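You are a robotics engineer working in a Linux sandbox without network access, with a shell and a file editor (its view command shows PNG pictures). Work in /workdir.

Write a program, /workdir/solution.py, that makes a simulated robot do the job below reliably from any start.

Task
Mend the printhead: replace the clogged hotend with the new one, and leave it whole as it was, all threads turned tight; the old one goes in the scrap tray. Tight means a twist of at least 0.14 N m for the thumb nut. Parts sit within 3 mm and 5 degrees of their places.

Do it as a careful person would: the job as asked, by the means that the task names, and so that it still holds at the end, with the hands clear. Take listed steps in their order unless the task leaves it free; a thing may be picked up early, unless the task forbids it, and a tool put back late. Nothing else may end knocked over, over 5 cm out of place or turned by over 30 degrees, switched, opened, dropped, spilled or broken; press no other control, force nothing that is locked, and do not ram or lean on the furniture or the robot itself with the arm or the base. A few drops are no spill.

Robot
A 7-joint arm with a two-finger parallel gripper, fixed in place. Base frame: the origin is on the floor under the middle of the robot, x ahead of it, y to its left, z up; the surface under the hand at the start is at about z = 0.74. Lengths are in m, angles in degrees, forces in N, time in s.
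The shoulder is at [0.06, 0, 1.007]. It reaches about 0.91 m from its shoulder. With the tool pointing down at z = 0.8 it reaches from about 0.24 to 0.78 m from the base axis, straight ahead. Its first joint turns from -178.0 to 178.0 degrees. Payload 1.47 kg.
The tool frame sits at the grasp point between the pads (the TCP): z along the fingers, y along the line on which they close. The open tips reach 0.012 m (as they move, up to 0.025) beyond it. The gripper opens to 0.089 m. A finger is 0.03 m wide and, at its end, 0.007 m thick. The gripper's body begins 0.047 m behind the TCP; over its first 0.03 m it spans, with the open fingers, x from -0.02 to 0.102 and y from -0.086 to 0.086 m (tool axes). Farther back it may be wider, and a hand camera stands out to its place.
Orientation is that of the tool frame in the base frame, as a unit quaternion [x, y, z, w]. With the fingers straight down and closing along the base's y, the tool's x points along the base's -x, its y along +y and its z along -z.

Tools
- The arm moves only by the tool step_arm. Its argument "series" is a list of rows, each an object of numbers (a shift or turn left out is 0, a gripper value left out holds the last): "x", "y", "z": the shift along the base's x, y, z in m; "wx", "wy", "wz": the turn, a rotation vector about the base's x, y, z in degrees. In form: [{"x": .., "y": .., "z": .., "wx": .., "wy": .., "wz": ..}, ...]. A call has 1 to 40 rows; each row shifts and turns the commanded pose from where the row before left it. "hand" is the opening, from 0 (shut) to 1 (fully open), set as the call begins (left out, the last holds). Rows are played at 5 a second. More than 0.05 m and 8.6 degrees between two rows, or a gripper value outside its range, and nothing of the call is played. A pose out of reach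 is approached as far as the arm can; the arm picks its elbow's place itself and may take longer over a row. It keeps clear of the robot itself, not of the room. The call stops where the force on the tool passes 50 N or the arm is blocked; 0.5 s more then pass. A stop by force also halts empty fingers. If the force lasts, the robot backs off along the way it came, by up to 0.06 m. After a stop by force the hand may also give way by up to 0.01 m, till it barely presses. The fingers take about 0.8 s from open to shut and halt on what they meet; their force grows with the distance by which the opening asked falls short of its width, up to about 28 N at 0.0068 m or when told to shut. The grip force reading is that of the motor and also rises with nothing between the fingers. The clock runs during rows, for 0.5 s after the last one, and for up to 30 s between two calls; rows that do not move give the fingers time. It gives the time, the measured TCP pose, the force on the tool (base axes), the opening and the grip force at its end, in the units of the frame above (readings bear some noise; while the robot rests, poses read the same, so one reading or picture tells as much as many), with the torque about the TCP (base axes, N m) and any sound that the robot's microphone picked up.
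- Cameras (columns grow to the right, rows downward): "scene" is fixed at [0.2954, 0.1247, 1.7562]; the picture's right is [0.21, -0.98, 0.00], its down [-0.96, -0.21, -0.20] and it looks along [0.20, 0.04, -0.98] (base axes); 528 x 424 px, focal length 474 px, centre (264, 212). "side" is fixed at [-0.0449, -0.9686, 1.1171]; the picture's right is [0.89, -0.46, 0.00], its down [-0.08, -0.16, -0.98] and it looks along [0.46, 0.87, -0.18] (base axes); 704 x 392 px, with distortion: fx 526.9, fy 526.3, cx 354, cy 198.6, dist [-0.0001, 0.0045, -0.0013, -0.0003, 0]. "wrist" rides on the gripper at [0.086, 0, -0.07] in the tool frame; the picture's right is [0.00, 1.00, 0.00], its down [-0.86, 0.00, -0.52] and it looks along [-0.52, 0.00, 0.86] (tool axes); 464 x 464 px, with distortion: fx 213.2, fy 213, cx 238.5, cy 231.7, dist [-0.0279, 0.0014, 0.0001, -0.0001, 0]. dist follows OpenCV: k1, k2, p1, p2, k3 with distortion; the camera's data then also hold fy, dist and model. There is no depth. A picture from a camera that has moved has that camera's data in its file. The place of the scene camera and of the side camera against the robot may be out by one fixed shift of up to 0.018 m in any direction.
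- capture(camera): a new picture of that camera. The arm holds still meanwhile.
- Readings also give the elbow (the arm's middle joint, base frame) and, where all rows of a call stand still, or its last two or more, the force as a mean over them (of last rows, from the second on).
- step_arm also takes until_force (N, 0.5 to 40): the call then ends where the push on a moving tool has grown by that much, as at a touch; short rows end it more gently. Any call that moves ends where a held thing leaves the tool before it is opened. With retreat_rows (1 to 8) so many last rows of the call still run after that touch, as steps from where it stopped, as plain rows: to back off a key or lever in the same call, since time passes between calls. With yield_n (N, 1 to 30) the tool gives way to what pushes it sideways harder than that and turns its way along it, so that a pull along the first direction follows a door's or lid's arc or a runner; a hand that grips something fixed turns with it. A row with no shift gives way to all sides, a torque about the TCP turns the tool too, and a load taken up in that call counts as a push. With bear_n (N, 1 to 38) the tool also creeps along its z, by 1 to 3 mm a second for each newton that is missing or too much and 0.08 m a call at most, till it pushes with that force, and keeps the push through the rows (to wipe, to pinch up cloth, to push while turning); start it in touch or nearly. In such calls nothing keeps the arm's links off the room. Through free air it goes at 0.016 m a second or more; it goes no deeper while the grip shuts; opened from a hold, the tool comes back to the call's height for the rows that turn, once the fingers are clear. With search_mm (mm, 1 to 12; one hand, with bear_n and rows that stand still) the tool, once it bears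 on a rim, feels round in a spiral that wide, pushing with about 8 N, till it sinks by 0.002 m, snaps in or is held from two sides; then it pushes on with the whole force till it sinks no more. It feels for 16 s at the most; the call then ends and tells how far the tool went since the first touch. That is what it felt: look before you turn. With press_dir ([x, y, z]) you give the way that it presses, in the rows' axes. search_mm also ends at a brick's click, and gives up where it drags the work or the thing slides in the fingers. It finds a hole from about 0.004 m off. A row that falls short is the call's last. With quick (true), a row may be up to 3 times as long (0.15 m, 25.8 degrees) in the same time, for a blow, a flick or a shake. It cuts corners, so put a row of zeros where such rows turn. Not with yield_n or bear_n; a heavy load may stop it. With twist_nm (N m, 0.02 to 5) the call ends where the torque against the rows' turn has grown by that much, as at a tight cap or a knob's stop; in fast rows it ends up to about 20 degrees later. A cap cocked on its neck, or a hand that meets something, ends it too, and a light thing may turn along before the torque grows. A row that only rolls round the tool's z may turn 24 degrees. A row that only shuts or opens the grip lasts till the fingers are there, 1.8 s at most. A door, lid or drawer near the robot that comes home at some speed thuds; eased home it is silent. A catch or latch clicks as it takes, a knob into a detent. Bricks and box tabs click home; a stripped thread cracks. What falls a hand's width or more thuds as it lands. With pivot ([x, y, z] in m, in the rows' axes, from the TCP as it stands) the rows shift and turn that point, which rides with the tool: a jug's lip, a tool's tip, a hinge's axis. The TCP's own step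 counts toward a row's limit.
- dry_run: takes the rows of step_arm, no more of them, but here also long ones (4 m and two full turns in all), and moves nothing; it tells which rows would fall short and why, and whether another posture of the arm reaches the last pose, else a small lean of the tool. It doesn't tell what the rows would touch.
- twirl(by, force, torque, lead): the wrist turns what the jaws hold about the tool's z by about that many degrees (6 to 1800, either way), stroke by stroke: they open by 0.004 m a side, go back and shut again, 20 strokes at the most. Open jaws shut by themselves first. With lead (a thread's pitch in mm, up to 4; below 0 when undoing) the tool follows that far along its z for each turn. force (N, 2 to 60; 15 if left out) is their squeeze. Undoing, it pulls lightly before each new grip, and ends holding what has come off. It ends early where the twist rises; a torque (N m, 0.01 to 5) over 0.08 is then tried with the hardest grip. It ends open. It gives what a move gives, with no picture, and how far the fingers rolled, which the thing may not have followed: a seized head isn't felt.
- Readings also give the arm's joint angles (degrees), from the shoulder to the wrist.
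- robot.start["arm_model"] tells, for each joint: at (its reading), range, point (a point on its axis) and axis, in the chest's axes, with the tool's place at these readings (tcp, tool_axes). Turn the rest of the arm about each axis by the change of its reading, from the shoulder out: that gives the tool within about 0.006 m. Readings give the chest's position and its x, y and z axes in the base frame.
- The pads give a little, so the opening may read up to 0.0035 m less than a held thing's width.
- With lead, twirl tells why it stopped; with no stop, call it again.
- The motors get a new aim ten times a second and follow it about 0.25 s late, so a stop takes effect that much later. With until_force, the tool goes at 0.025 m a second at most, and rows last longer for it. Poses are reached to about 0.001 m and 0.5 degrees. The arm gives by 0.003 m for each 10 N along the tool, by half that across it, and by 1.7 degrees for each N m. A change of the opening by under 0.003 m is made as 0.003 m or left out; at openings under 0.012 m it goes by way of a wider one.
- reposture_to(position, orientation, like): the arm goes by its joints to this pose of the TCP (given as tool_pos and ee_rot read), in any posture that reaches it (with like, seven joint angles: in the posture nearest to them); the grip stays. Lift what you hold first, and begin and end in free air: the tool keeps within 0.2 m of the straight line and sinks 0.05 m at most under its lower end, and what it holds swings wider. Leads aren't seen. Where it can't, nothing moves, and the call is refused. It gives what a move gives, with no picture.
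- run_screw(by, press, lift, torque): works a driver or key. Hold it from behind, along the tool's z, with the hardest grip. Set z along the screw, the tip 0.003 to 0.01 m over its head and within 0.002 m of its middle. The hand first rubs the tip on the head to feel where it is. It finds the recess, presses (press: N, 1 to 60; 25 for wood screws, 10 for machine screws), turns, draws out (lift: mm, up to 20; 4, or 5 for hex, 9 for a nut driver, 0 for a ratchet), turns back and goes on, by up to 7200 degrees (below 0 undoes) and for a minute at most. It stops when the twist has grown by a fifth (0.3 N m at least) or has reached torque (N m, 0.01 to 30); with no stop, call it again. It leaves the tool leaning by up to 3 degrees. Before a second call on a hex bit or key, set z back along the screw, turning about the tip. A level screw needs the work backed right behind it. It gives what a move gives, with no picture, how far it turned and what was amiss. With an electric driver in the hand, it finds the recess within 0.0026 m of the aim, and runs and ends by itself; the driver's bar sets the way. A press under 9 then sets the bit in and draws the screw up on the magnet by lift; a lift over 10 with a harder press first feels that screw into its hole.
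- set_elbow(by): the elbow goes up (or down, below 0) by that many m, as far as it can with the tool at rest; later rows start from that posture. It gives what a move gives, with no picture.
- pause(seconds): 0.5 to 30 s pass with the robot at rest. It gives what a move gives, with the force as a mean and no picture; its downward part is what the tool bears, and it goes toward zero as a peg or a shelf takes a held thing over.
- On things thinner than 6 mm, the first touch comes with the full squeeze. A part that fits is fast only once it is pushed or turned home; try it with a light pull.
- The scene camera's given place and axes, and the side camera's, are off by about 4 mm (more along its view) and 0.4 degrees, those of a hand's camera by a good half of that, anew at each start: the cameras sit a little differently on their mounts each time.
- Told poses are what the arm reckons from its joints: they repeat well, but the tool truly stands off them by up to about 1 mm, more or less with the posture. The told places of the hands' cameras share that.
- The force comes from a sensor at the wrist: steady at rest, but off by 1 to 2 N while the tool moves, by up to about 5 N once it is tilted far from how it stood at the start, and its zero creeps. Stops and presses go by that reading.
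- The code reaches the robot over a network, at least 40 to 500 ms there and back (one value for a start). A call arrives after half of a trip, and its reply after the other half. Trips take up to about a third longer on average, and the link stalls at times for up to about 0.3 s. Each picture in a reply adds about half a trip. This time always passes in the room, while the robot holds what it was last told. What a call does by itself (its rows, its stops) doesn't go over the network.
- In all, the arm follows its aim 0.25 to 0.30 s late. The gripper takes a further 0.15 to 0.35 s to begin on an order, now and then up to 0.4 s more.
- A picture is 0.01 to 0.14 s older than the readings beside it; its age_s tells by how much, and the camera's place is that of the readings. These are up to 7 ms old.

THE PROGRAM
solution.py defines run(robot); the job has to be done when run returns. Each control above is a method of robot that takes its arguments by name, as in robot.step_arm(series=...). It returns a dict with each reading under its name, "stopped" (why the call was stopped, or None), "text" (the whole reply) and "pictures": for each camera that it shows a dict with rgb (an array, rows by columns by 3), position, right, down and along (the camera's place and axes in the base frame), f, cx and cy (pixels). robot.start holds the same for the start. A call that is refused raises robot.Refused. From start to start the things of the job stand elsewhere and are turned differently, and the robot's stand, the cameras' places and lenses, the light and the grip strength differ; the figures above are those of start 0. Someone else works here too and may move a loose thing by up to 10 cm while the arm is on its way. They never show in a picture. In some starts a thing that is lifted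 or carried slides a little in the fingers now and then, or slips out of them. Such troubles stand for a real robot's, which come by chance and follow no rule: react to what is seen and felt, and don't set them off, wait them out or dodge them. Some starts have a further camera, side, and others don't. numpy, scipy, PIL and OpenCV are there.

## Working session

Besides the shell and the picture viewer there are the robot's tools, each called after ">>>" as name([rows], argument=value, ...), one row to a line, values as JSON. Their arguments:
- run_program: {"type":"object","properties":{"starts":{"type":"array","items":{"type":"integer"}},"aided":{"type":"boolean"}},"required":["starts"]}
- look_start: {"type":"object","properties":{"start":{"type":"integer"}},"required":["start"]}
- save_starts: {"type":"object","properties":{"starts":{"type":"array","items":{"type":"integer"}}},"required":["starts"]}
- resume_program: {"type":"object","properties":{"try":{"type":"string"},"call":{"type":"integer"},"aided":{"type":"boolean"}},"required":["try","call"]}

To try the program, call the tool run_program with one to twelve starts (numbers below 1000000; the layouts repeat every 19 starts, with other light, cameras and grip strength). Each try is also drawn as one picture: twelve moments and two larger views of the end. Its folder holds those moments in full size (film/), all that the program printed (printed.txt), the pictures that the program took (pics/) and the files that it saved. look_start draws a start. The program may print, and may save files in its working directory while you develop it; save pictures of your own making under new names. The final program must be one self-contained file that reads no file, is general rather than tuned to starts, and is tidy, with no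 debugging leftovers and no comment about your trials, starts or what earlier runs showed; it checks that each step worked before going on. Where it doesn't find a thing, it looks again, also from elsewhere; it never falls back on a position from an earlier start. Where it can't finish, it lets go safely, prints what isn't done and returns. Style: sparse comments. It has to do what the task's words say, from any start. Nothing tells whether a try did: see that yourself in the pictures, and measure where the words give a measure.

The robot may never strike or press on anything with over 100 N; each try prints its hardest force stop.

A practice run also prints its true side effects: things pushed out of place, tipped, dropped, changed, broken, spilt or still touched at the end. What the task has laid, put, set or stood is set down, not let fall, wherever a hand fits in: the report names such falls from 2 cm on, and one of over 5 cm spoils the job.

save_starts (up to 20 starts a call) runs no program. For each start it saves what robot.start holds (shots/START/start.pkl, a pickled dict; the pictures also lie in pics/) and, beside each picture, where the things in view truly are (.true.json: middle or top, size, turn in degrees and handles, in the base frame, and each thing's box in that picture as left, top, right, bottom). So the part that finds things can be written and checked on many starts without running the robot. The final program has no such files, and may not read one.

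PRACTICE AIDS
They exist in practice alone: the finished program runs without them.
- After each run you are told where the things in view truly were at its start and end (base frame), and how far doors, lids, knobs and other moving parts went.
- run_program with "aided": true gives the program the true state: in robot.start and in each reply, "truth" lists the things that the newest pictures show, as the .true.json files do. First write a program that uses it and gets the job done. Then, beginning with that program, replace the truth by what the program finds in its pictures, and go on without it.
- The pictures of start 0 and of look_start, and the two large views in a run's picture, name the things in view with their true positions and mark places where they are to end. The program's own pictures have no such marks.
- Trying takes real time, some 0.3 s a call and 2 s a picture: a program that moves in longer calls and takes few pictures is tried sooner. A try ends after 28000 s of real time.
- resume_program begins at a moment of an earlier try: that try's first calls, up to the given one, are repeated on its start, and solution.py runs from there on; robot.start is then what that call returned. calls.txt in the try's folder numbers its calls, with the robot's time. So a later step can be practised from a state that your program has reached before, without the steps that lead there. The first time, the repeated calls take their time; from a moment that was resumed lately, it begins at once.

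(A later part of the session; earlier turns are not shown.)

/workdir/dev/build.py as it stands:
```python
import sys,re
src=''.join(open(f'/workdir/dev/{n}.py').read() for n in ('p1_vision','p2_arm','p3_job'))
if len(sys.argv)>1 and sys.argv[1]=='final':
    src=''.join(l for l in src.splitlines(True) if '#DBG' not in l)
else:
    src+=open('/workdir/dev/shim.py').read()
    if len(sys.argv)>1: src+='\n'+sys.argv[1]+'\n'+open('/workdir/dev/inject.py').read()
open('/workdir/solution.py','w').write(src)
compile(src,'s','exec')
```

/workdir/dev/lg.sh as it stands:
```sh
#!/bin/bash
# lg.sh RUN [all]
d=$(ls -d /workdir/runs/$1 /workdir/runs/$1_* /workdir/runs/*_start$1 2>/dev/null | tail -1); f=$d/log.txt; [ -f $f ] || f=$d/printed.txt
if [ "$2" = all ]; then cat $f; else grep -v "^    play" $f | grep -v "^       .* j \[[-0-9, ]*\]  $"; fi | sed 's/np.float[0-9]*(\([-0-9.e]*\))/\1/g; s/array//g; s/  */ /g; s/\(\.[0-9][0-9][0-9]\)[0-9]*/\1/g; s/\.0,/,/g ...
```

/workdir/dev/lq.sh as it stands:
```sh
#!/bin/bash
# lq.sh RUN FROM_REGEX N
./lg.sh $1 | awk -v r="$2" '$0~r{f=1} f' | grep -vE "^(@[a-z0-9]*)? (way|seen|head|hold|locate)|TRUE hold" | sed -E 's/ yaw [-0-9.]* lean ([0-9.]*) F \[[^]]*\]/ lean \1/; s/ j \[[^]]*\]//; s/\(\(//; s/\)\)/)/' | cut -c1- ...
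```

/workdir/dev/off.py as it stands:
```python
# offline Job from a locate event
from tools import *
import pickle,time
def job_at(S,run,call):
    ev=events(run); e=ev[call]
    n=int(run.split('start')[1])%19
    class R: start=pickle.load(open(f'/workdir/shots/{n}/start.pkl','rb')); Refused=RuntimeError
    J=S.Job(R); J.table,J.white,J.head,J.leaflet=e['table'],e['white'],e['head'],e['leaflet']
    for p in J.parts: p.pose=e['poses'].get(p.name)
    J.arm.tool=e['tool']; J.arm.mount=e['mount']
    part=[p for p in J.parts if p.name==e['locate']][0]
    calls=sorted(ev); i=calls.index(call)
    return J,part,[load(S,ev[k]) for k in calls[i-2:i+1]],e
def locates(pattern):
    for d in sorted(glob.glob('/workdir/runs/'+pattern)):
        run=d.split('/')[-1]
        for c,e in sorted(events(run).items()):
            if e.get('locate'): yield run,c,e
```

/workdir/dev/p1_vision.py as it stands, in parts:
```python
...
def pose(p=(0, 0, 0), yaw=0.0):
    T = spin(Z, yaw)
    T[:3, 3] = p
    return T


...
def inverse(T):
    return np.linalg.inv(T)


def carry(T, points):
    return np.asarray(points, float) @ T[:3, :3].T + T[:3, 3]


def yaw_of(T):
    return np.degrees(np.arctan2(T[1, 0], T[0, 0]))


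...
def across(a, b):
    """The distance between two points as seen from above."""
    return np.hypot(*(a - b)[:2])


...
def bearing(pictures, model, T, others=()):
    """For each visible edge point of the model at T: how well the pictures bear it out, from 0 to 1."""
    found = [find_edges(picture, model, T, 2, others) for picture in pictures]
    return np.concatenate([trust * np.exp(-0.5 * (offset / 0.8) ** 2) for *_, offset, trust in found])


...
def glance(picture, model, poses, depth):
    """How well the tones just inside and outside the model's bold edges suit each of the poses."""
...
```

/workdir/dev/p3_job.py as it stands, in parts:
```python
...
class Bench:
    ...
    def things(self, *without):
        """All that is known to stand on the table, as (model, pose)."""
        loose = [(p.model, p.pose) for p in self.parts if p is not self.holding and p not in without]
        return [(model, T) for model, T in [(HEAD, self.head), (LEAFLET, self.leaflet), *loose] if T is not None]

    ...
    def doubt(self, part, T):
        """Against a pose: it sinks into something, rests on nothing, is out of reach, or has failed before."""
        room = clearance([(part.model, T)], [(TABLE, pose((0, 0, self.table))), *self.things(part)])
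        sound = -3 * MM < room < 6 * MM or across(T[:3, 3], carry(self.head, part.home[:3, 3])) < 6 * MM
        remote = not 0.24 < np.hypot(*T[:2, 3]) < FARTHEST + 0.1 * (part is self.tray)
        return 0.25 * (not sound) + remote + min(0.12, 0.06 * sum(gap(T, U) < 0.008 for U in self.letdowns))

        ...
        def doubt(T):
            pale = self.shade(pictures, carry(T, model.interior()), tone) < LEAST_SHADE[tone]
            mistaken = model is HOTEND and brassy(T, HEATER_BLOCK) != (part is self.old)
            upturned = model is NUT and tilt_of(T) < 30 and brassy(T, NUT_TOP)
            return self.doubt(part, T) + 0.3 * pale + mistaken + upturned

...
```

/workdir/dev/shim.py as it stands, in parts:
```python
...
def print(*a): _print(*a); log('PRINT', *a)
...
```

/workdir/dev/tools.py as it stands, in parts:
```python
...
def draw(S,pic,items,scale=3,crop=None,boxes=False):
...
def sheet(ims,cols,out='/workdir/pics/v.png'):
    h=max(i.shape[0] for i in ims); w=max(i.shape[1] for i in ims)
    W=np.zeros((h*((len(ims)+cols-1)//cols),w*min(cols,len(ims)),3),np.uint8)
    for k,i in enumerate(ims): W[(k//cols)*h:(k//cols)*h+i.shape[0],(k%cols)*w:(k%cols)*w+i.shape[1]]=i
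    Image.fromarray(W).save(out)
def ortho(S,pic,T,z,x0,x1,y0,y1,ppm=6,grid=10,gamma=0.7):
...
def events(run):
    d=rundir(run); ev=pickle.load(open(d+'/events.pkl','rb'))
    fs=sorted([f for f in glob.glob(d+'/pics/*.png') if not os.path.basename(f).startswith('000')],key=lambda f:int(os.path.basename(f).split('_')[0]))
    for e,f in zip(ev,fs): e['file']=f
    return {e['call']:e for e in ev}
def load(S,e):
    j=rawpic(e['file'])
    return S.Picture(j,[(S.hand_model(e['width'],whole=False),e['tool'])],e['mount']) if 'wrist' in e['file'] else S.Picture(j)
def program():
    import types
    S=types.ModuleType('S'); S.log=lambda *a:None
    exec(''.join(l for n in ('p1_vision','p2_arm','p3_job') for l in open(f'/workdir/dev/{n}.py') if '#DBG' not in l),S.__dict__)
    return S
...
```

>>> run_program(starts=[1,2,3,7,8,12,13,14], aided=true)

```text
start 1: the program crashed; ended at 12 s after 3 calls; force stops 0; side effects: none; picture: runs/027_start1/film.png
truly, at the start (base frame, m): new hotend middle [0.631, 0.273, 0.748], turned 84.0 degrees; head cover middle [0.59, 0.026, 0.792], turned -90.0 degrees; clogged hotend middle [0.59, 0.015, 0.778], turned -90.0 degrees; scrap tray top [0.62, -0.25, 0.744], turned 90.0 degrees; small pad middle [0.58, 0.29, 0.742], turned -90.0 degrees
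truly, at the end (base frame, m): new hotend middle [0.631, 0.273, 0.748], turned 84.0 degrees; head cover middle [0.59, 0.026, 0.792], turned -90.0 degrees; clogged hotend middle [0.59, 0.015, 0.778], turned -90.0 degrees; scrap tray top [0.62, -0.25, 0.744], turned 90.0 degrees; leaflet middle [0.785, 0.151, 0.873], turned -86.0 degrees; small pad middle [0.58, 0.29, 0.742], turned -90.0 degrees; scrap tray middle [0.62, -0.25, 0.751], turned -90.0 degrees
Traceback (most recent call last):
  File "solution.py", line 1549, in run
    Job(robot).run()
    ~~~~~~~~~~~~~~^^
  File "solution.py", line 1540, in run
    self.attempt(*steps[0][1:])
    ~~~~~~~~~~~~^^^^^^^^^^^^^^^
  File "solution.py", line 1613, in _att
    return _attempt(self, step, *part)
  File "solution.py", line 1505, in attempt
    if step(*part):
       ~~~~^^^^^^^
  File "solution.py", line 1004, in find_head
    if merit > 0.42 and self.survey(T):
                        ~~~~~~~~~~~^^^
  File "solution.py", line 1011, in survey
    pictures = [self.look_at(middle, 0.2, -145)]
                ~~~~~~~~~~~~^^^^^^^^^^^^^^^^^^^
  File "solution.py", line 954, in look_at
    picture = self.picture_from(
  File "solution.py", line 945, in picture_from
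    return self.arm.picture()
           ~~~~~~~~~~~~~~~~^^
  File "solution.py", line 714, in picture
    remember(self, reply, camera) #DBG
    ~~~~~~~~^^^^^^^^^^^^^^^^^^^^^
  File "solution.py", line 1560, in remember
    if reply['t'] > 2600 and not _LOG.get('late'):
       ~~~~~^^^^^
KeyError: 't'

start 2: the program crashed; ended at 13 s after 3 calls; force stops 0; side effects: none; picture: runs/027_start2/film.png
truly, at the start (base frame, m): new hotend middle [0.762, 0.105, 0.748], turned 133.0 degrees; head cover middle [0.64, -0.024, 0.792], turned -90.0 degrees; clogged hotend middle [0.64, -0.035, 0.778], turned -90.0 degrees; scrap tray top [0.67, -0.3, 0.744], turned 90.0 degrees; small pad middle [0.63, 0.24, 0.742], turned -90.0 degrees
truly, at the end (base frame, m): new hotend middle [0.762, 0.105, 0.748], turned 133.0 degrees; head cover middle [0.64, -0.024, 0.792], turned -90.0 degrees; clogged hotend middle [0.64, -0.035, 0.778], turned -90.0 degrees; scrap tray top [0.67, -0.3, 0.744], turned 90.0 degrees; leaflet middle [0.92, 0.031, 0.873], turned -94.0 degrees; small pad middle [0.63, 0.24, 0.742], turned -90.0 degrees; scrap tray middle [0.67, -0.3, 0.751], turned -90.0 degrees
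Traceback (most recent call last):
  File "solution.py", line 1549, in run
    Job(robot).run()
    ~~~~~~~~~~~~~~^^
  File "solution.py", line 1540, in run
    self.attempt(*steps[0][1:])
    ~~~~~~~~~~~~^^^^^^^^^^^^^^^
  File "solution.py", line 1613, in _att
    return _attempt(self, step, *part)
  File "solution.py", line 1505, in attempt
    if step(*part):
       ~~~~^^^^^^^
  File "solution.py", line 1004, in find_head
    if merit > 0.42 and self.survey(T):
                        ~~~~~~~~~~~^^^
  File "solution.py", line 1011, in survey
    pictures = [self.look_at(middle, 0.2, -145)]
                ~~~~~~~~~~~~^^^^^^^^^^^^^^^^^^^
  File "solution.py", line 954, in look_at
    picture = self.picture_from(
  File "solution.py", line 945, in picture_from
    return self.arm.picture()
           ~~~~~~~~~~~~~~~~^^
  File "solution.py", line 714, in picture
    remember(self, reply, camera) #DBG
    ~~~~~~~~^^^^^^^^^^^^^^^^^^^^^
  File "solution.py", line 1560, in remember
    if reply['t'] > 2600 and not _LOG.get('late'):
       ~~~~~^^^^^
KeyError: 't'

start 3: the program crashed; ended at 14 s after 3 calls; force stops 0; side effects: none; picture: runs/027_start3/film.png
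truly, at the start (base frame, m): new hotend middle [0.641, 0.361, 0.748], turned 176.0 degrees; head cover middle [0.64, 0.176, 0.792], turned -90.0 degrees; clogged hotend middle [0.64, 0.165, 0.778], turned -90.0 degrees; scrap tray top [0.67, -0.1, 0.744], turned 90.0 degrees
truly, at the end (base frame, m): new hotend middle [0.641, 0.361, 0.748], turned 176.0 degrees; head cover middle [0.64, 0.176, 0.792], turned -90.0 degrees; clogged hotend middle [0.64, 0.165, 0.778], turned -90.0 degrees; scrap tray top [0.67, -0.1, 0.744], turned 90.0 degrees; leaflet middle [0.872, 0.238, 0.873], turned -83.0 degrees; small pad middle [0.63, 0.44, 0.742], turned -90.0 degrees; scrap tray middle [0.67, -0.1, 0.751], turned -90.0 degrees
Traceback (most recent call last):
  File "solution.py", line 1549, in run
    Job(robot).run()
    ~~~~~~~~~~~~~~^^
  File "solution.py", line 1540, in run
    self.attempt(*steps[0][1:])
    ~~~~~~~~~~~~^^^^^^^^^^^^^^^
  File "solution.py", line 1613, in _att
    return _attempt(self, step, *part)
  File "solution.py", line 1505, in attempt
    if step(*part):
       ~~~~^^^^^^^
  File "solution.py", line 1004, in find_head
    if merit > 0.42 and self.survey(T):
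                        ~~~~~~~~~~~^^^
  File "solution.py", line 1011, in survey
    pictures = [self.look_at(middle, 0.2, -145)]
                ~~~~~~~~~~~~^^^^^^^^^^^^^^^^^^^
  File "solution.py", line 954, in look_at
    picture = self.picture_from(
  File "solution.py", line 945, in picture_from
    return self.arm.picture()
           ~~~~~~~~~~~~~~~~^^
  File "solution.py", line 714, in picture
    remember(self, reply, camera) #DBG
    ~~~~~~~~^^^^^^^^^^^^^^^^^^^^^
  File "solution.py", line 1560, in remember
    if reply['t'] > 2600 and not _LOG.get('late'):
       ~~~~~^^^^^
KeyError: 't'

start 7: the program crashed; ended at 15 s after 3 calls; force stops 0; side effects: none; picture: runs/027_start7/film.png
truly, at the start (base frame, m): new hotend middle [0.495, 0.355, 0.748], turned -161.0 degrees; head cover middle [0.59, 0.226, 0.792], turned -90.0 degrees; clogged hotend middle [0.59, 0.215, 0.778], turned -90.0 degrees; scrap tray top [0.62, -0.05, 0.744], turned 90.0 degrees; scrap tray middle [0.62, -0.05, 0.751], turned -90.0 degrees; leaflet middle [0.824, 0.123, 0.873], turned -96.0 degrees
truly, at the end (base frame, m): new hotend middle [0.495, 0.355, 0.748], turned -161.0 degrees; head cover middle [0.59, 0.226, 0.792], turned -90.0 degrees; clogged hotend middle [0.59, 0.215, 0.778], turned -90.0 degrees; scrap tray top [0.62, -0.05, 0.744], turned 90.0 degrees; leaflet middle [0.824, 0.123, 0.873], turned -96.0 degrees; small pad middle [0.58, 0.49, 0.742], turned -90.0 degrees; scrap tray middle [0.62, -0.05, 0.751], turned -90.0 degrees
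Traceback (most recent call last):
  File "solution.py", line 1549, in run
    Job(robot).run()
    ~~~~~~~~~~~~~~^^
  File "solution.py", line 1540, in run
    self.attempt(*steps[0][1:])
    ~~~~~~~~~~~~^^^^^^^^^^^^^^^
  File "solution.py", line 1613, in _att
    return _attempt(self, step, *part)
  File "solution.py", line 1505, in attempt
    if step(*part):
       ~~~~^^^^^^^
  File "solution.py", line 1004, in find_head
    if merit > 0.42 and self.survey(T):
                        ~~~~~~~~~~~^^^
  File "solution.py", line 1011, in survey
    pictures = [self.look_at(middle, 0.2, -145)]
                ~~~~~~~~~~~~^^^^^^^^^^^^^^^^^^^
  File "solution.py", line 954, in look_at
    picture = self.picture_from(
  File "solution.py", line 945, in picture_from
    return self.arm.picture()
           ~~~~~~~~~~~~~~~~^^
  File "solution.py", line 714, in picture
    remember(self, reply, camera) #DBG
    ~~~~~~~~^^^^^^^^^^^^^^^^^^^^^
  File "solution.py", line 1560, in remember
    if reply['t'] > 2600 and not _LOG.get('late'):
       ~~~~~^^^^^
KeyError: 't'

start 8: the program crashed; ended at 13 s after 3 calls; force stops 0; side effects: none; picture: runs/027_start8/film.png
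truly, at the start (base frame, m): new hotend middle [0.572, 0.467, 0.748], turned 31.0 degrees; head cover middle [0.64, 0.126, 0.792], turned -90.0 degrees; clogged hotend middle [0.64, 0.115, 0.778], turned -90.0 degrees; scrap tray top [0.67, -0.15, 0.744], turned 90.0 degrees
truly, at the end (base frame, m): new hotend middle [0.572, 0.467, 0.748], turned 31.0 degrees; head cover middle [0.64, 0.126, 0.792], turned -90.0 degrees; clogged hotend middle [0.64, 0.115, 0.778], turned -90.0 degrees; scrap tray top [0.67, -0.15, 0.744], turned 90.0 degrees; leaflet middle [0.866, 0.248, 0.873], turned -88.0 degrees; small pad middle [0.63, 0.39, 0.742], turned -90.0 degrees; scrap tray middle [0.67, -0.15, 0.751], turned -90.0 degrees
Traceback (most recent call last):
  File "solution.py", line 1549, in run
    Job(robot).run()
    ~~~~~~~~~~~~~~^^
  File "solution.py", line 1540, in run
    self.attempt(*steps[0][1:])
    ~~~~~~~~~~~~^^^^^^^^^^^^^^^
  File "solution.py", line 1613, in _att
    return _attempt(self, step, *part)
  File "solution.py", line 1505, in attempt
    if step(*part):
       ~~~~^^^^^^^
  File "solution.py", line 1004, in find_head
    if merit > 0.42 and self.survey(T):
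                        ~~~~~~~~~~~^^^
  File "solution.py", line 1011, in survey
    pictures = [self.look_at(middle, 0.2, -145)]
                ~~~~~~~~~~~~^^^^^^^^^^^^^^^^^^^
  File "solution.py", line 954, in look_at
    picture = self.picture_from(
  File "solution.py", line 945, in picture_from
    return self.arm.picture()
           ~~~~~~~~~~~~~~~~^^
  File "solution.py", line 714, in picture
    remember(self, reply, camera) #DBG
    ~~~~~~~~^^^^^^^^^^^^^^^^^^^^^
  File "solution.py", line 1560, in remember
    if reply['t'] > 2600 and not _LOG.get('late'):
       ~~~~~^^^^^
KeyError: 't'

start 12: the program crashed; ended at 13 s after 3 calls; force stops 0; side effects: none; picture: runs/027_start12/film.png
truly, at the start (base frame, m): new hotend middle [0.577, 0.302, 0.748], turned 75.0 degrees; head cover middle [0.64, 0.126, 0.792], turned -90.0 degrees; clogged hotend middle [0.64, 0.115, 0.778], turned -90.0 degrees; scrap tray top [0.67, -0.15, 0.744], turned 90.0 degrees; small pad middle [0.63, 0.39, 0.742], turned -90.0 degrees
truly, at the end (base frame, m): new hotend middle [0.577, 0.302, 0.748], turned 75.0 degrees; head cover middle [0.64, 0.126, 0.792], turned -90.0 degrees; clogged hotend middle [0.64, 0.115, 0.778], turned -90.0 degrees; scrap tray top [0.67, -0.15, 0.744], turned 90.0 degrees; leaflet middle [0.874, 0.145, 0.873], turned -90.0 degrees; small pad middle [0.63, 0.39, 0.742], turned -90.0 degrees; scrap tray middle [0.67, -0.15, 0.751], turned -90.0 degrees
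Traceback (most recent call last):
  File "solution.py", line 1549, in run
    Job(robot).run()
    ~~~~~~~~~~~~~~^^
  File "solution.py", line 1540, in run
    self.attempt(*steps[0][1:])
    ~~~~~~~~~~~~^^^^^^^^^^^^^^^
  File "solution.py", line 1613, in _att
    return _attempt(self, step, *part)
  File "solution.py", line 1505, in attempt
    if step(*part):
       ~~~~^^^^^^^
  File "solution.py", line 1004, in find_head
    if merit > 0.42 and self.survey(T):
                        ~~~~~~~~~~~^^^
  File "solution.py", line 1011, in survey
    pictures = [self.look_at(middle, 0.2, -145)]
                ~~~~~~~~~~~~^^^^^^^^^^^^^^^^^^^
  File "solution.py", line 954, in look_at
    picture = self.picture_from(
  File "solution.py", line 945, in picture_from
    return self.arm.picture()
           ~~~~~~~~~~~~~~~~^^
  File "solution.py", line 714, in picture
    remember(self, reply, camera) #DBG
    ~~~~~~~~^^^^^^^^^^^^^^^^^^^^^
  File "solution.py", line 1560, in remember
    if reply['t'] > 2600 and not _LOG.get('late'):
       ~~~~~^^^^^
KeyError: 't'

start 13: the program crashed; ended at 18 s after 3 calls; force stops 0; side effects: none; picture: runs/027_start13/film.png
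truly, at the start (base frame, m): new hotend middle [0.673, 0.392, 0.748], turned -147.0 degrees; head cover middle [0.64, 0.226, 0.792], turned -90.0 degrees; clogged hotend middle [0.64, 0.215, 0.778], turned -90.0 degrees; scrap tray top [0.67, -0.05, 0.744], turned 90.0 degrees; small pad middle [0.63, 0.49, 0.742], turned -90.0 degrees
truly, at the end (base frame, m): new hotend middle [0.673, 0.392, 0.748], turned -147.0 degrees; head cover middle [0.64, 0.226, 0.792], turned -90.0 degrees; clogged hotend middle [0.64, 0.215, 0.778], turned -90.0 degrees; scrap tray top [0.67, -0.05, 0.744], turned 90.0 degrees; leaflet middle [0.889, 0.287, 0.873], turned -79.0 degrees; small pad middle [0.63, 0.49, 0.742], turned -90.0 degrees; scrap tray middle [0.67, -0.05, 0.751], turned -90.0 degrees
Traceback (most recent call last):
  File "solution.py", line 1549, in run
    Job(robot).run()
    ~~~~~~~~~~~~~~^^
  File "solution.py", line 1540, in run
    self.attempt(*steps[0][1:])
    ~~~~~~~~~~~~^^^^^^^^^^^^^^^
  File "solution.py", line 1613, in _att
    return _attempt(self, step, *part)
  File "solution.py", line 1505, in attempt
    if step(*part):
       ~~~~^^^^^^^
  File "solution.py", line 1004, in find_head
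    if merit > 0.42 and self.survey(T):
                        ~~~~~~~~~~~^^^
  File "solution.py", line 1011, in survey
    pictures = [self.look_at(middle, 0.2, -145)]
                ~~~~~~~~~~~~^^^^^^^^^^^^^^^^^^^
  File "solution.py", line 954, in look_at
    picture = self.picture_from(
  File "solution.py", line 945, in picture_from
    return self.arm.picture()
           ~~~~~~~~~~~~~~~~^^
  File "solution.py", line 714, in picture
    remember(self, reply, camera) #DBG
    ~~~~~~~~^^^^^^^^^^^^^^^^^^^^^
  File "solution.py", line 1560, in remember
    if reply['t'] > 2600 and not _LOG.get('late'):
       ~~~~~^^^^^
KeyError: 't'

start 14: the program crashed; ended at 12 s after 3 calls; force stops 0; side effects: none; picture: runs/027_start14/film.png
truly, at the start (base frame, m): new hotend middle [0.73, 0.191, 0.748], turned -65.0 degrees; head cover middle [0.64, 0.026, 0.792], turned -90.0 degrees; clogged hotend middle [0.64, 0.015, 0.778], turned -90.0 degrees; scrap tray top [0.67, -0.25, 0.744], turned 90.0 degrees; small pad middle [0.63, 0.29, 0.742], turned -90.0 degrees
truly, at the end (base frame, m): new hotend middle [0.73, 0.191, 0.748], turned -65.0 degrees; head cover middle [0.64, 0.026, 0.792], turned -90.0 degrees; clogged hotend middle [0.64, 0.015, 0.778], turned -90.0 degrees; scrap tray top [0.67, -0.25, 0.744], turned 90.0 degrees; leaflet middle [0.915, 0.067, 0.873], turned -92.0 degrees; small pad middle [0.63, 0.29, 0.742], turned -90.0 degrees; scrap tray middle [0.67, -0.25, 0.751], turned -90.0 degrees
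Traceback (most recent call last):
  File "solution.py", line 1549, in run
    Job(robot).run()
    ~~~~~~~~~~~~~~^^
  File "solution.py", line 1540, in run
    self.attempt(*steps[0][1:])
    ~~~~~~~~~~~~^^^^^^^^^^^^^^^
  File "solution.py", line 1613, in _att
    return _attempt(self, step, *part)
  File "solution.py", line 1505, in attempt
    if step(*part):
       ~~~~^^^^^^^
  File "solution.py", line 1004, in find_head
    if merit > 0.42 and self.survey(T):
                        ~~~~~~~~~~~^^^
  File "solution.py", line 1011, in survey
    pictures = [self.look_at(middle, 0.2, -145)]
                ~~~~~~~~~~~~^^^^^^^^^^^^^^^^^^^
  File "solution.py", line 954, in look_at
    picture = self.picture_from(
  File "solution.py", line 945, in picture_from
    return self.arm.picture()
           ~~~~~~~~~~~~~~~~^^
  File "solution.py", line 714, in picture
    remember(self, reply, camera) #DBG
    ~~~~~~~~^^^^^^^^^^^^^^^^^^^^^
  File "solution.py", line 1560, in remember
    if reply['t'] > 2600 and not _LOG.get('late'):
       ~~~~~^^^^^
KeyError: 't'
```

```bash
cd /workdir/dev && sed -i "s/if reply\['t'\] > 2600/if reply.get('t', 0) > 2600/" shim.py && python3 build.py "INJECT={'cover':0.4,'thumb nut':0.6,'clamp bar':0.4,'new hotend':0.6,'clogged hotend':0.3}; PLATE=0.3; FLIP={}"
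```

```text
(no output)
```

>>> run_program(starts=[1,2,3,7,8,12,13,14], aided=true)

```text
start 1: the program ran to its end; ended at 2604 s after 626 calls; force stops 0; side effects: none; picture: runs/028_start1/film.png
truly, at the start (base frame, m): new hotend middle [0.631, 0.273, 0.748], turned 84.0 degrees; head cover middle [0.59, 0.026, 0.792], turned -90.0 degrees; clogged hotend middle [0.59, 0.015, 0.778], turned -90.0 degrees; scrap tray top [0.62, -0.25, 0.744], turned 90.0 degrees; small pad middle [0.58, 0.29, 0.742], turned -90.0 degrees
truly, at the end (base frame, m): new hotend middle [0.59, 0.015, 0.778], turned -90.0 degrees; clamp bar middle [0.59, 0.026, 0.79], turned -90.0 degrees; thumb nut middle [0.683, -0.009, 0.747], turned 4.0 degrees; head cover middle [0.394, 0.025, 0.761], turned -86.0 degrees; clogged hotend middle [0.623, -0.26, 0.752], turned -70.0 degrees; scrap tray top [0.62, -0.25, 0.744], turned 90.0 degrees; small pad middle [0.58, 0.292, 0.742], turned -90.0 degrees
Trying again: INJECTED thumb nut.
Trying again: the thumb nut is no longer where it was.
Trying again: INJECTED new hotend.
Trying again: INJECTED thumb nut.
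Trying again: a finger met something at the thumb nut.
Trying again: a finger met something at the thumb nut.
Trying again: a finger met something at the thumb nut.
Stopped, as DEV time limit. Not done: tighten the thumb nut; press on the cover.

start 2: the program ran to its end; ended at 1431 s after 435 calls; force stops 0; side effects: none; picture: runs/028_start2/film.png
truly, at the start (base frame, m): new hotend middle [0.762, 0.105, 0.748], turned 133.0 degrees; head cover middle [0.64, -0.024, 0.792], turned -90.0 degrees; clogged hotend middle [0.64, -0.035, 0.778], turned -90.0 degrees; scrap tray top [0.67, -0.3, 0.744], turned 90.0 degrees; small pad middle [0.63, 0.24, 0.742], turned -90.0 degrees
truly, at the end (base frame, m): new hotend middle [0.64, -0.035, 0.778], turned -90.0 degrees; head cover middle [0.64, -0.024, 0.792], turned -90.0 degrees; clogged hotend middle [0.662, -0.31, 0.755], turned -132.0 degrees; scrap tray top [0.67, -0.3, 0.744], turned 90.0 degrees; leaflet middle [0.92, 0.031, 0.873], turned -94.0 degrees; small pad middle [0.63, 0.24, 0.742], turned -90.0 degrees; scrap tray middle [0.67, -0.3, 0.751], turned -90.0 degrees
Trying again: INJECTED thumb nut.
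Trying again: INJECTED clamp bar.
Trying again: INJECTED clogged hotend.
Trying again: INJECTED thumb nut.
The printhead is mended.

start 3: the program ran to its end; ended at 1092 s after 347 calls; force stops 0; side effects: none; picture: runs/028_start3/film.png
truly, at the start (base frame, m): new hotend middle [0.641, 0.361, 0.748], turned 176.0 degrees; head cover middle [0.64, 0.176, 0.792], turned -90.0 degrees; clogged hotend middle [0.64, 0.165, 0.778], turned -90.0 degrees; scrap tray top [0.67, -0.1, 0.744], turned 90.0 degrees
truly, at the end (base frame, m): new hotend middle [0.64, 0.165, 0.778], turned -90.0 degrees; head cover middle [0.64, 0.176, 0.792], turned -90.0 degrees; clogged hotend middle [0.668, -0.089, 0.752], turned 111.0 degrees; scrap tray top [0.67, -0.1, 0.744], turned 90.0 degrees; leaflet middle [0.872, 0.238, 0.873], turned -83.0 degrees; small pad middle [0.63, 0.44, 0.742], turned -90.0 degrees; scrap tray middle [0.67, -0.1, 0.751], turned -90.0 degrees
Trying again: INJECTED cover.
Trying again: INJECTED thumb nut.
Trying again: INJECTED thumb nut.
The printhead is mended.

start 7: the program ran to its end; ended at 2620 s after 531 calls; force stops 0; side effects: none; picture: runs/028_start7/film.png
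truly, at the start (base frame, m): new hotend middle [0.495, 0.355, 0.748], turned -161.0 degrees; head cover middle [0.59, 0.226, 0.792], turned -90.0 degrees; clogged hotend middle [0.59, 0.215, 0.778], turned -90.0 degrees; scrap tray top [0.62, -0.05, 0.744], turned 90.0 degrees; scrap tray middle [0.62, -0.05, 0.751], turned -90.0 degrees; leaflet middle [0.824, 0.123, 0.873], turned -96.0 degrees
truly, at the end (base frame, m): new hotend middle [0.495, 0.355, 0.748], turned -161.0 degrees; clamp bar middle [0.59, 0.226, 0.79], turned -90.0 degrees; thumb nut middle [0.555, 0.159, 0.751], turned 7.0 degrees; head cover middle [0.395, 0.242, 0.78], turned 126.0 degrees; clogged hotend middle [0.59, 0.215, 0.778], turned -90.0 degrees; scrap tray top [0.62, -0.05, 0.744], turned 90.0 degrees; leaflet middle [0.824, 0.123, 0.873], turned -96.0 degrees; small pad middle [0.58, 0.49, 0.742], turned -90.0 degrees; scrap tray middle [0.62, -0.05, 0.751], turned -90.0 degrees
Trying again: INJECTED cover.
Trying again: INJECTED thumb nut.
Trying again: the thumb nut is no longer where it was.
Trying again: there is no room to grip the thumb nut.
Stopped, as DEV time limit. Not done: unscrew the thumb nut; take off the clamp bar; put the clogged hotend in the tray; seat the new hotend; put on the clamp bar; tighten the thumb nut; press on the cover.

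start 8: the program ran to its end; ended at 1183 s after 359 calls; force stops 0; side effects: none; picture: runs/028_start8/film.png
truly, at the start (base frame, m): new hotend middle [0.572, 0.467, 0.748], turned 31.0 degrees; head cover middle [0.64, 0.126, 0.792], turned -90.0 degrees; clogged hotend middle [0.64, 0.115, 0.778], turned -90.0 degrees; scrap tray top [0.67, -0.15, 0.744], turned 90.0 degrees
truly, at the end (base frame, m): new hotend middle [0.64, 0.115, 0.778], turned -90.0 degrees; head cover middle [0.64, 0.126, 0.792], turned -90.0 degrees; clogged hotend middle [0.667, -0.141, 0.752], turned 107.0 degrees; scrap tray top [0.67, -0.15, 0.744], turned 90.0 degrees; leaflet middle [0.866, 0.248, 0.873], turned -88.0 degrees; small pad middle [0.63, 0.39, 0.742], turned -90.0 degrees; scrap tray middle [0.67, -0.15, 0.751], turned -90.0 degrees
Trying again: INJECTED cover.
Trying again: INJECTED new hotend.
Trying again: INJECTED clamp bar.
The printhead is mended.

start 12: the program ran to its end; ended at 1603 s after 428 calls; force stops 0; side effects: none; picture: runs/028_start12/film.png
truly, at the start (base frame, m): new hotend middle [0.577, 0.302, 0.748], turned 75.0 degrees; head cover middle [0.64, 0.126, 0.792], turned -90.0 degrees; clogged hotend middle [0.64, 0.115, 0.778], turned -90.0 degrees; scrap tray top [0.67, -0.15, 0.744], turned 90.0 degrees; small pad middle [0.63, 0.39, 0.742], turned -90.0 degrees
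truly, at the end (base frame, m): new hotend middle [0.64, 0.115, 0.778], turned -90.0 degrees; head cover middle [0.64, 0.126, 0.792], turned -90.0 degrees; clogged hotend middle [0.668, -0.138, 0.752], turned 107.0 degrees; scrap tray top [0.67, -0.15, 0.744], turned 90.0 degrees; leaflet middle [0.878, 0.146, 0.873], turned -89.0 degrees; small pad middle [0.63, 0.39, 0.742], turned -90.0 degrees; scrap tray middle [0.67, -0.15, 0.751], turned -90.0 degrees
Trying again: INJECTED thumb nut.
Trying again: INJECTED new hotend.
Trying again: INJECTED thumb nut.
The printhead is mended.

start 13: the program ran to its end; ended at 964 s after 300 calls; force stops 0; side effects: none; picture: runs/028_start13/film.png
truly, at the start (base frame, m): new hotend middle [0.673, 0.392, 0.748], turned -147.0 degrees; head cover middle [0.64, 0.226, 0.792], turned -90.0 degrees; clogged hotend middle [0.64, 0.215, 0.778], turned -90.0 degrees; scrap tray top [0.67, -0.05, 0.744], turned 90.0 degrees; small pad middle [0.63, 0.49, 0.742], turned -90.0 degrees
truly, at the end (base frame, m): new hotend middle [0.64, 0.215, 0.778], turned -90.0 degrees; head cover middle [0.64, 0.226, 0.792], turned -90.0 degrees; clogged hotend middle [0.658, -0.048, 0.752], turned 175.0 degrees; scrap tray top [0.67, -0.05, 0.744], turned 90.0 degrees; leaflet middle [0.889, 0.287, 0.873], turned -79.0 degrees; small pad middle [0.63, 0.49, 0.742], turned -90.0 degrees; scrap tray middle [0.67, -0.05, 0.751], turned -90.0 degrees
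Trying again: INJECTED clogged hotend.
Trying again: INJECTED cover.
The printhead is mended.

start 14: the program ran to its end; ended at 2611 s after 532 calls; force stops 0; side effects: none; picture: runs/028_start14/film.png
truly, at the start (base frame, m): new hotend middle [0.73, 0.191, 0.748], turned -65.0 degrees; head cover middle [0.64, 0.026, 0.792], turned -90.0 degrees; clogged hotend middle [0.64, 0.015, 0.778], turned -90.0 degrees; scrap tray top [0.67, -0.25, 0.744], turned 90.0 degrees; small pad middle [0.63, 0.29, 0.742], turned -90.0 degrees
truly, at the end (base frame, m): new hotend middle [0.728, 0.194, 0.748], turned -67.0 degrees; clamp bar middle [0.64, 0.026, 0.79], turned -90.0 degrees; thumb nut middle [0.484, 0.066, 0.749], turned -95.0 degrees; head cover middle [0.458, 0.057, 0.78], turned 97.0 degrees; clogged hotend middle [0.64, 0.015, 0.778], turned -90.0 degrees; scrap tray top [0.67, -0.25, 0.744], turned 90.0 degrees
Trying again: INJECTED cover.
Trying again: INJECTED thumb nut.
Trying again: a finger met something at the thumb nut.
Stopped, as DEV time limit. Not done: unscrew the thumb nut; take off the clamp bar; put the clogged hotend in the tray; seat the new hotend; put on the clamp bar; tighten the thumb nut; press on the cover.
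```

```bash
cd /workdir/dev; f() { grep -E "STEP|PRINT|INJECT|plan|release|LOC|CRAMP|TOUCH|hover" | sed 's/TRUE .*), /T /' | cut -c1-130; }; echo == 1; ./lq.sh 028_start1 "STEP put_on .'thumb" 900 | f | head -50; echo == 7;  ./lq.sh 028_start7 "INJECT thumb" 900 | f | awk '!/LOC none/' | head -36; echo == 14; ./lq.sh 028_start14 "INJECT thumb" 900 | f | awk '!/LOC none/' | head -24
```

```text
== 1
STEP put_on ['thumb nut']
 LOC thumb nut 0.84 [ 528.4 -109.7 746.1] 109 0 T 59, 0)
 plan thumb nut 0.03 w 0.019 [ 0. 0. 20.8] twist -2 lean [-0. -0.] (0.033, 0.0)
@wrist249 hover [-0.74 -0.11 0. ] 0.08 0.96
INJECT thumb nut plate 44 60
PRINT Trying again: INJECTED thumb nut.
STEP put_on ['thumb nut']
 LOC thumb nut 0.66 [680.8 -8.9 746.1] -96 180 T 4, 180)
 LOC thumb nut 0.6 [681.5 -9.1 746.2] -141 180 T 4, 180)
 LOC thumb nut 0.4 [173.4 206.4 747.2] 0 90 T 4, 180)
 plan thumb nut 47.85 w 0.019 [-0.6 0. 23.4] twist 140 lean [-16. 0.] (0.033, 0.0)
@wrist288 hover [1.62 0.46 0. ] 0.03 0.64
 908.9 [677.3 -12.9 779.2] lean 16.0 w 0.033 stopped in row 4 TOUCH
PRINT Trying again: a finger met something at the thumb nut.
STEP put_on ['thumb nut']
 LOC thumb nut 0.62 [682. -9.1 745.7] -109 180 T 4, 180)
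 LOC thumb nut 0.34 [173.4 174. 748.7] 3 90 TRUE None
 LOC thumb nut 0.34 [171.6 198.1 748.5] 0 90 TRUE None
 plan thumb nut 56.4 w 0.019 [ 8. 0. 23.6] twist 122 lean [-30. 0.] (0.031, 0.003)
@wrist322 hover [ 0.28 1.43 -0. ] 0.06 0.66
 1062.2 [677.5 -10.5 775.7] lean 29.8 w 0.031 stopped in row 5 TOUCH
PRINT Trying again: a finger met something at the thumb nut.
STEP put_on ['thumb nut']
 LOC thumb nut 0.51 [681.5 -8.5 746.4] 73 180 T 4, 180)
 LOC thumb nut 0.5 [681.3 -9. 745.6] -50 180 T 4, 180)
 LOC thumb nut 0.34 [169.7 183.4 748.9] 0 90 T 4, 180)
 LOC thumb nut 0.43 [ 650.7 -318. 755.5] 179 90 T 4, 180)
 LOC thumb nut 0.39 [562.3 -28.9 769.4] -84 90 T 4, 180)
 LOC thumb nut 0.48 [680.8 -8.9 745.9] -162 180 T 4, 180)
 LOC thumb nut 0.41 [537.2 -14.2 765.1] -159 74 T 4, 180)
 LOC thumb nut 0.52 [604.6 97.7 788.3] -51 90 T 4, 180)
 LOC thumb nut 0.39 [566.6 132.5 764.1] 0 115 T 4, 180)
 LOC thumb nut 0.51 [588.7 101.6 786. ] 148 90 T 4, 180)
 LOC thumb nut 0.49 [638.6 117.1 756.9] 87 56 T 4, 180)
 LOC none ([0.683, -0.009, 0.747], 4, 180)
 LOC none ([0.683, -0.009, 0.747], 4, 180)
 LOC thumb nut 0.43 [ 553.1 -655.3 748.4] 0 90 T 4, 180)
 LOC thumb nut 0.3 [173.6 197.7 748.8] 107 90 T 4, 180)
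 LOC thumb nut 0.31 [159.6 313.5 748.3] 172 90 T 4, 180)
 LOC none ([0.683, -0.009, 0.747], 4, 180)
 LOC none ([0.683, -0.009, 0.747], 4, 180)
 LOC thumb nut 0.32 [ 171.5 -559. 749. ] 130 90 T 4, 180)
 LOC thumb nut 0.32 [ 168.3 -483.2 753.1] -173 90 T 4, 180)
 LOC thumb nut 0.38 [ 166.7 -335.3 747.4] -117 75 T 4, 180)
 LOC thumb nut 0.32 [ 635.3 -242.9 759.1] 22 90 T 4, 180)
 LOC none ([0.683, -0.009, 0.747], 4, 180)
 plan thumb nut 56.0 w 0.019 [-0.6 -0. 23.4] twist 136 lean [-16. -0.] (0.033, 0.0)
@wrist510 hover [ 0.27 -0.12 -0. ] 0.08 0.68
 2039.3 [677.2 -13.5 772.5] lean 16.2 w 0.034 stopped in row 6 TOUCH
PRINT Trying again: a finger met something at the thumb nut.
== 7
INJECT thumb nut drop 101 15
PRINT Trying again: INJECTED thumb nut.
STEP take_off ['thumb nut']
 LOC thumb nut 0.47 [628.5 173.9 761.6] 0 55 T 7, 180)
 LOC thumb nut 0.51 [634.3 186.9 761.2] 12 90 T 7, 180)
 LOC thumb nut 0.45 [641.2 312. 756.2] 49 60 T 7, 180)
 LOC thumb nut 0.47 [549.6 174.9 764.9] 155 87 T 7, 180)
 LOC thumb nut 0.45 [544.8 179.8 765.4] 46 41 T 7, 180)
 LOC thumb nut 0.43 [536.5 316.5 756.4] -105 51 TRUE None
 LOC thumb nut 0.49 [602.1 334.8 758.8] 94 90 T 7, 180)
 LOC thumb nut 0.54 [572.9 330.2 769.3] 176 90 TRUE None
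 LOC thumb nut 0.48 [605.9 331.7 766.2] 173 51 TRUE None
 LOC thumb nut 0.37 [170.1 206.3 749.6] -163 90 TRUE None
 LOC thumb nut 0.53 [ 478. -477.4 750.2] 7 90 T 7, 180)
 LOC thumb nut 0.35 [ 444. -506.3 749.8] -23 90 TRUE None
 LOC thumb nut 0.52 [173.1 197.9 748.2] -82 86 TRUE None
 LOC thumb nut 0.39 [ 657.6 -474. 748.1] 15 90 T 7, 180)
 LOC thumb nut 0.36 [ 88.5 587.8 749.9] 67 90 T 7, 180)
 LOC thumb nut 0.44 [ 618.6 -536.1 749.6] 26 90 T 7, 180)
 LOC thumb nut 0.35 [ 379.3 -658.9 749.8] 140 90 T 7, 180)
 plan thumb nut 16.42 w 0.019 [-10.9 0. 23.8] twist -48 lean [-15. 15.] (0.033, 0.0)
@wrist305 hover [-2.66 5.29 -0. ] 0.14 0.26
PRINT Trying again: the thumb nut is no longer where it was.
STEP take_off ['thumb nut']
 LOC thumb nut 0.57 [605.6 331.2 764.4] 98 90 T 7, 180)
 LOC thumb nut 0.48 [638.5 261.8 768. ] 95 73 T 7, 180)
 LOC thumb nut 0.49 [597.2 211.5 791.1] -145 53 T 7, 180)
 LOC thumb nut 0.55 [573.9 171.7 770.6] 0 76 T 7, 180)
 LOC thumb nut 0.45 [564.6 165. 756.3] 96 114 T 7, 180)
 LOC thumb nut 0.48 [778.1 351.5 804.2] -49 74 T 7, 180)
 LOC thumb nut 0.5 [775.9 275.8 802.8] 85 0 T 7, 180)
 LOC thumb nut 0.54 [782.5 265.1 812.9] -109 90 T 7, 180)
 LOC thumb nut 0.48 [555.7 159.3 750. ] -18 180 T 7, 180)
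 LOC thumb nut 0.41 [585.9 171.5 762.7] 168 59 T 7, 180)
 LOC thumb nut 0.46 [603.5 214.4 791.4] -156 90 T 7, 180)
 LOC thumb nut 0.47 [552.4 169.6 759.6] 90 180 T 7, 180)
== 14
INJECT thumb nut drop -44 -98
PRINT Trying again: INJECTED thumb nut.
STEP take_off ['thumb nut']
 LOC thumb nut 0.52 [488.3 65.4 749.5] -131 90 T -95, 45)
 LOC thumb nut 0.54 [482.8 65.3 749. ] -116 46 T -95, 45)
 LOC thumb nut 0.46 [673.2 36.7 801.3] 16 62 T -95, 45)
 LOC thumb nut 0.51 [651.3 8.7 793.3] -169 90 T -95, 45)
 LOC thumb nut 0.43 [601.5 -25.2 764.5] 63 53 T -95, 45)
 LOC thumb nut 0.43 [ 630. -304.3 766.8] -136 90 T -95, 45)
 LOC thumb nut 0.46 [606. -28.8 762.1] 125 60 T -95, 45)
 LOC thumb nut 0.42 [671.3 -27. 761.4] -154 65 T -95, 45)
 LOC thumb nut 0.49 [587.9 107. 757.4] 154 0 T -95, 45)
 LOC thumb nut 0.45 [607.2 132.5 764.7] -87 0 T -95, 45)
 LOC thumb nut 0.53 [653.2 133. 767.4] -20 46 T -95, 45)
 LOC thumb nut 0.47 [624. 133. 765.] -29 0 T -95, 45)
 LOC thumb nut 0.48 [688.7 92.2 762.6] -173 59 T -95, 45)
 LOC thumb nut 0.51 [690.4 113.5 755.1] 96 0 T -95, 45)
 LOC thumb nut 0.51 [658.3 99. 787.5] 83 90 T -95, 45)
 LOC thumb nut 0.59 [624.2 129.2 763.3] 27 60 T -95, 45)
 LOC thumb nut 0.45 [173.7 198.3 749.5] -41 90 TRUE None
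 LOC thumb nut 0.3 [175.8 194.8 749.5] -42 90 TRUE None
 LOC thumb nut 0.33 [204. 665. 749.7] -14 90 T -95, 45)
 LOC thumb nut 0.48 [689.3 64.5 771.9] -84 74 T -95, 45)
 LOC thumb nut 0.31 [ 212. -555.1 755.8] 71 62 T -95, 45)
```

```bash
cd /workdir/dev && export OMP_NUM_THREADS=1 OPENBLAS_NUM_THREADS=1 && cat > t_nut4.py <<'E'
from off import *
S=program(); ims=[]
for run,true,k in (('028_start1',(.683,-.009,.747),2),('028_start7',(.555,.159,.751),1),('028_start14',(.484,.066,.749),1)):
    n=0
    for r,c,e in locates(run):
        if 'nut' in e['locate'] and e['found'] is not None and S.across(e['found'][:3,3],np.array(true))<0.004:
            J,part,pics,e=job_at(S,r,c); o=J.things(part); T=e['found']
            b=S.bearing(pics,S.NUT,T,o); su=[float(S.glance(p,S.NUT,T[None],2.5e-3)[0]) for p in pics]
            print(r,c,np.round(T[:3,3]*1e3,1),len(b),round(b.mean(),2),np.round(su,2),J.doubt(part,T), np.round((S.inverse(J.head)@T)[:3,3]*1e3))
            n+=1
            if n<=k: ims+=[draw(S,p,[(S.NUT,T,o)],4,'auto') for p in pics]
sheet(ims,3)
E
python3 t_nut4.py
```

```text
028_start1 271 [680.8  -8.9 746.1] 322 0.66 [0.47 0.8  0.71] 0.0 [36. 92.  7.]
028_start1 277 [681.5  -9.1 746.2] 316 0.72 [0.18 0.66 0.58] 0.0 [36. 93.  7.]
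028_start1 305 [682.   -9.1 745.7] 314 0.76 [0.78 0.64 0.38] 0.0 [36. 93.  7.]
028_start1 339 [681.5  -8.5 746.4] 323 0.63 [0.59 0.67 0.62] 0.0 [35. 93.  7.]
028_start1 348 [681.3  -9.  745.6] 129 0.78 [0.   0.79 0.55] 0.0 [36. 93.  7.]
028_start1 380 [680.8  -8.9 745.9] 309 0.68 [0.35 0.74 0.49] 0.0 [36. 92.  7.]
028_start1 523 [681.2  -8.8 746.5] 323 0.68 [0.76 0.55 0.62] 0.0 [36. 93.  8.]
028_start1 564 [680.5  -8.5 746.3] 303 0.59 [0.77 0.14 0.87] 0.0 [35. 92.  7.]
028_start1 594 [681.2  -9.  746.5] 314 0.64 [0.74 0.9  0.43] 0.0 [36. 93.  8.]
028_start7 379 [555.7 159.3 750. ] 299 0.54 [0.55 0.54 0.19] 0.0 [ 68. -34.  10.]
028_start14 119 [482.8  65.3 749. ] 206 0.49 [0.94 0.41 0.43] 0.0 [ -39. -157.    9.]
```

View /workdir/pics/v.png

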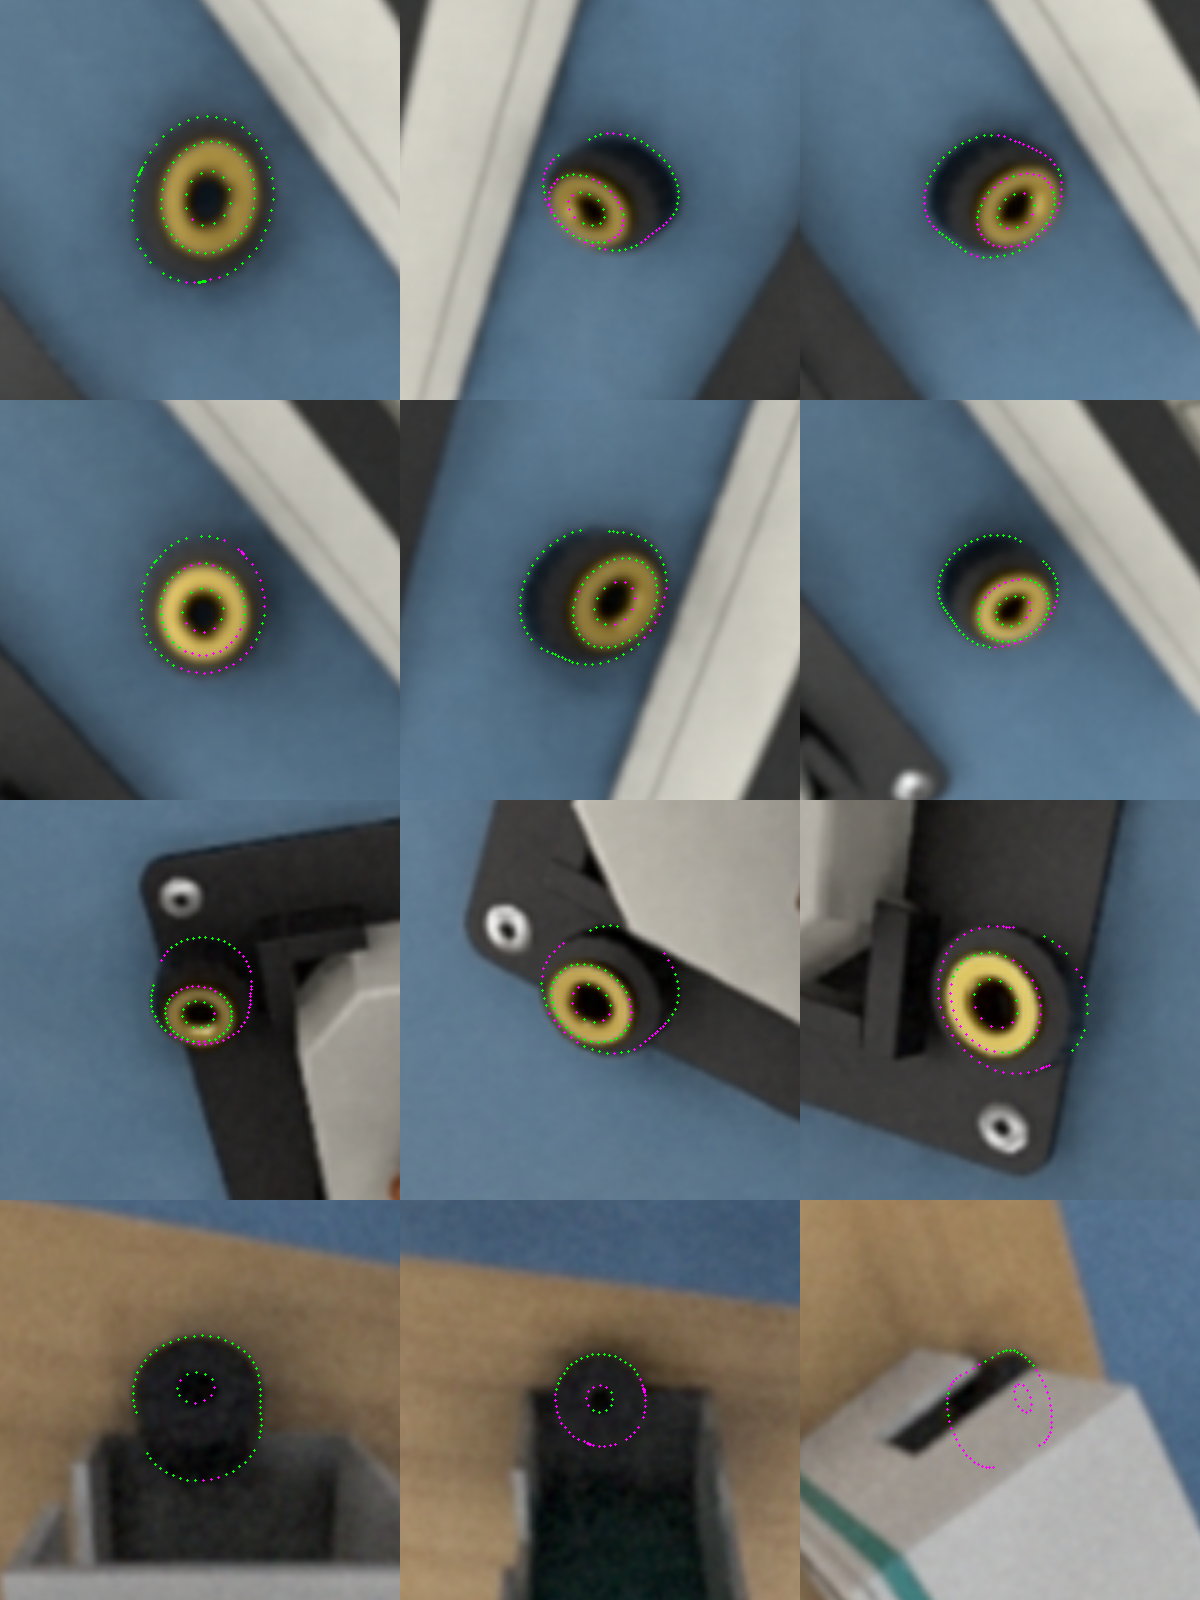

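```bash
cd /workdir/dev && export OMP_NUM_THREADS=1 OPENBLAS_NUM_THREADS=1 && cat > t5.py <<'E'
from off import *
S=program(); ev=events('028_start1'); L=ev[271]['leaflet']; print(np.round(L,3), np.round(S.carry(S.pose(L[:3,3],S.yaw_of(L)).__array__() if 0 else S.inverse(S.pose(L[:3,3],S.yaw_of(L))),[.6812,-.009,.746])*1e3))
F=S.pose(L[:3,3],S.yaw_of(L)); c=S.carry(S.inverse(F),[.6812,-.009,.746])*1e3
ims=[]
for k in (267,269,271,273,275,277):
    p=load(S,ev[k]); print(k,np.round(S.carry(S.inverse(F),p.eye)*1e3))
    ims.append(ortho(S,p,F,0,c[0]-50,c[0]+50,-50,50,4))
sheet(ims,3)
E
python3 t5.py; python3 -c "
from PIL import Image
a=Image.open('/workdir/pics/v.png'); b=Image.open('/workdir/start0/pics/000_side.png').convert('RGB'); c=Image.new('RGB',(1200,800+392)); c.paste(a,(0,0)); c.paste(b,(0,800)); 
import tools
e=tools.events('028_start1'); c.paste(Image.open(e[288]['file']).resize((392,392)),(720,800)); c.save('/workdir/pics/v.png')"
```

```text
[[ 0.071  0.558 -0.827  0.69 ]
 [-0.997  0.04  -0.059  0.141]
 [ 0.     0.829  0.559  0.737]
 [ 0.     0.     0.     1.   ]] [149. -20.   9.]
267 [146. -43. 162.]
269 [255. -74. 162.]
271 [ 55. -51. 162.]
273 [140.  -9. 162.]
275 [140. -92. 162.]
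277 [ 49. -21. 162.]
```

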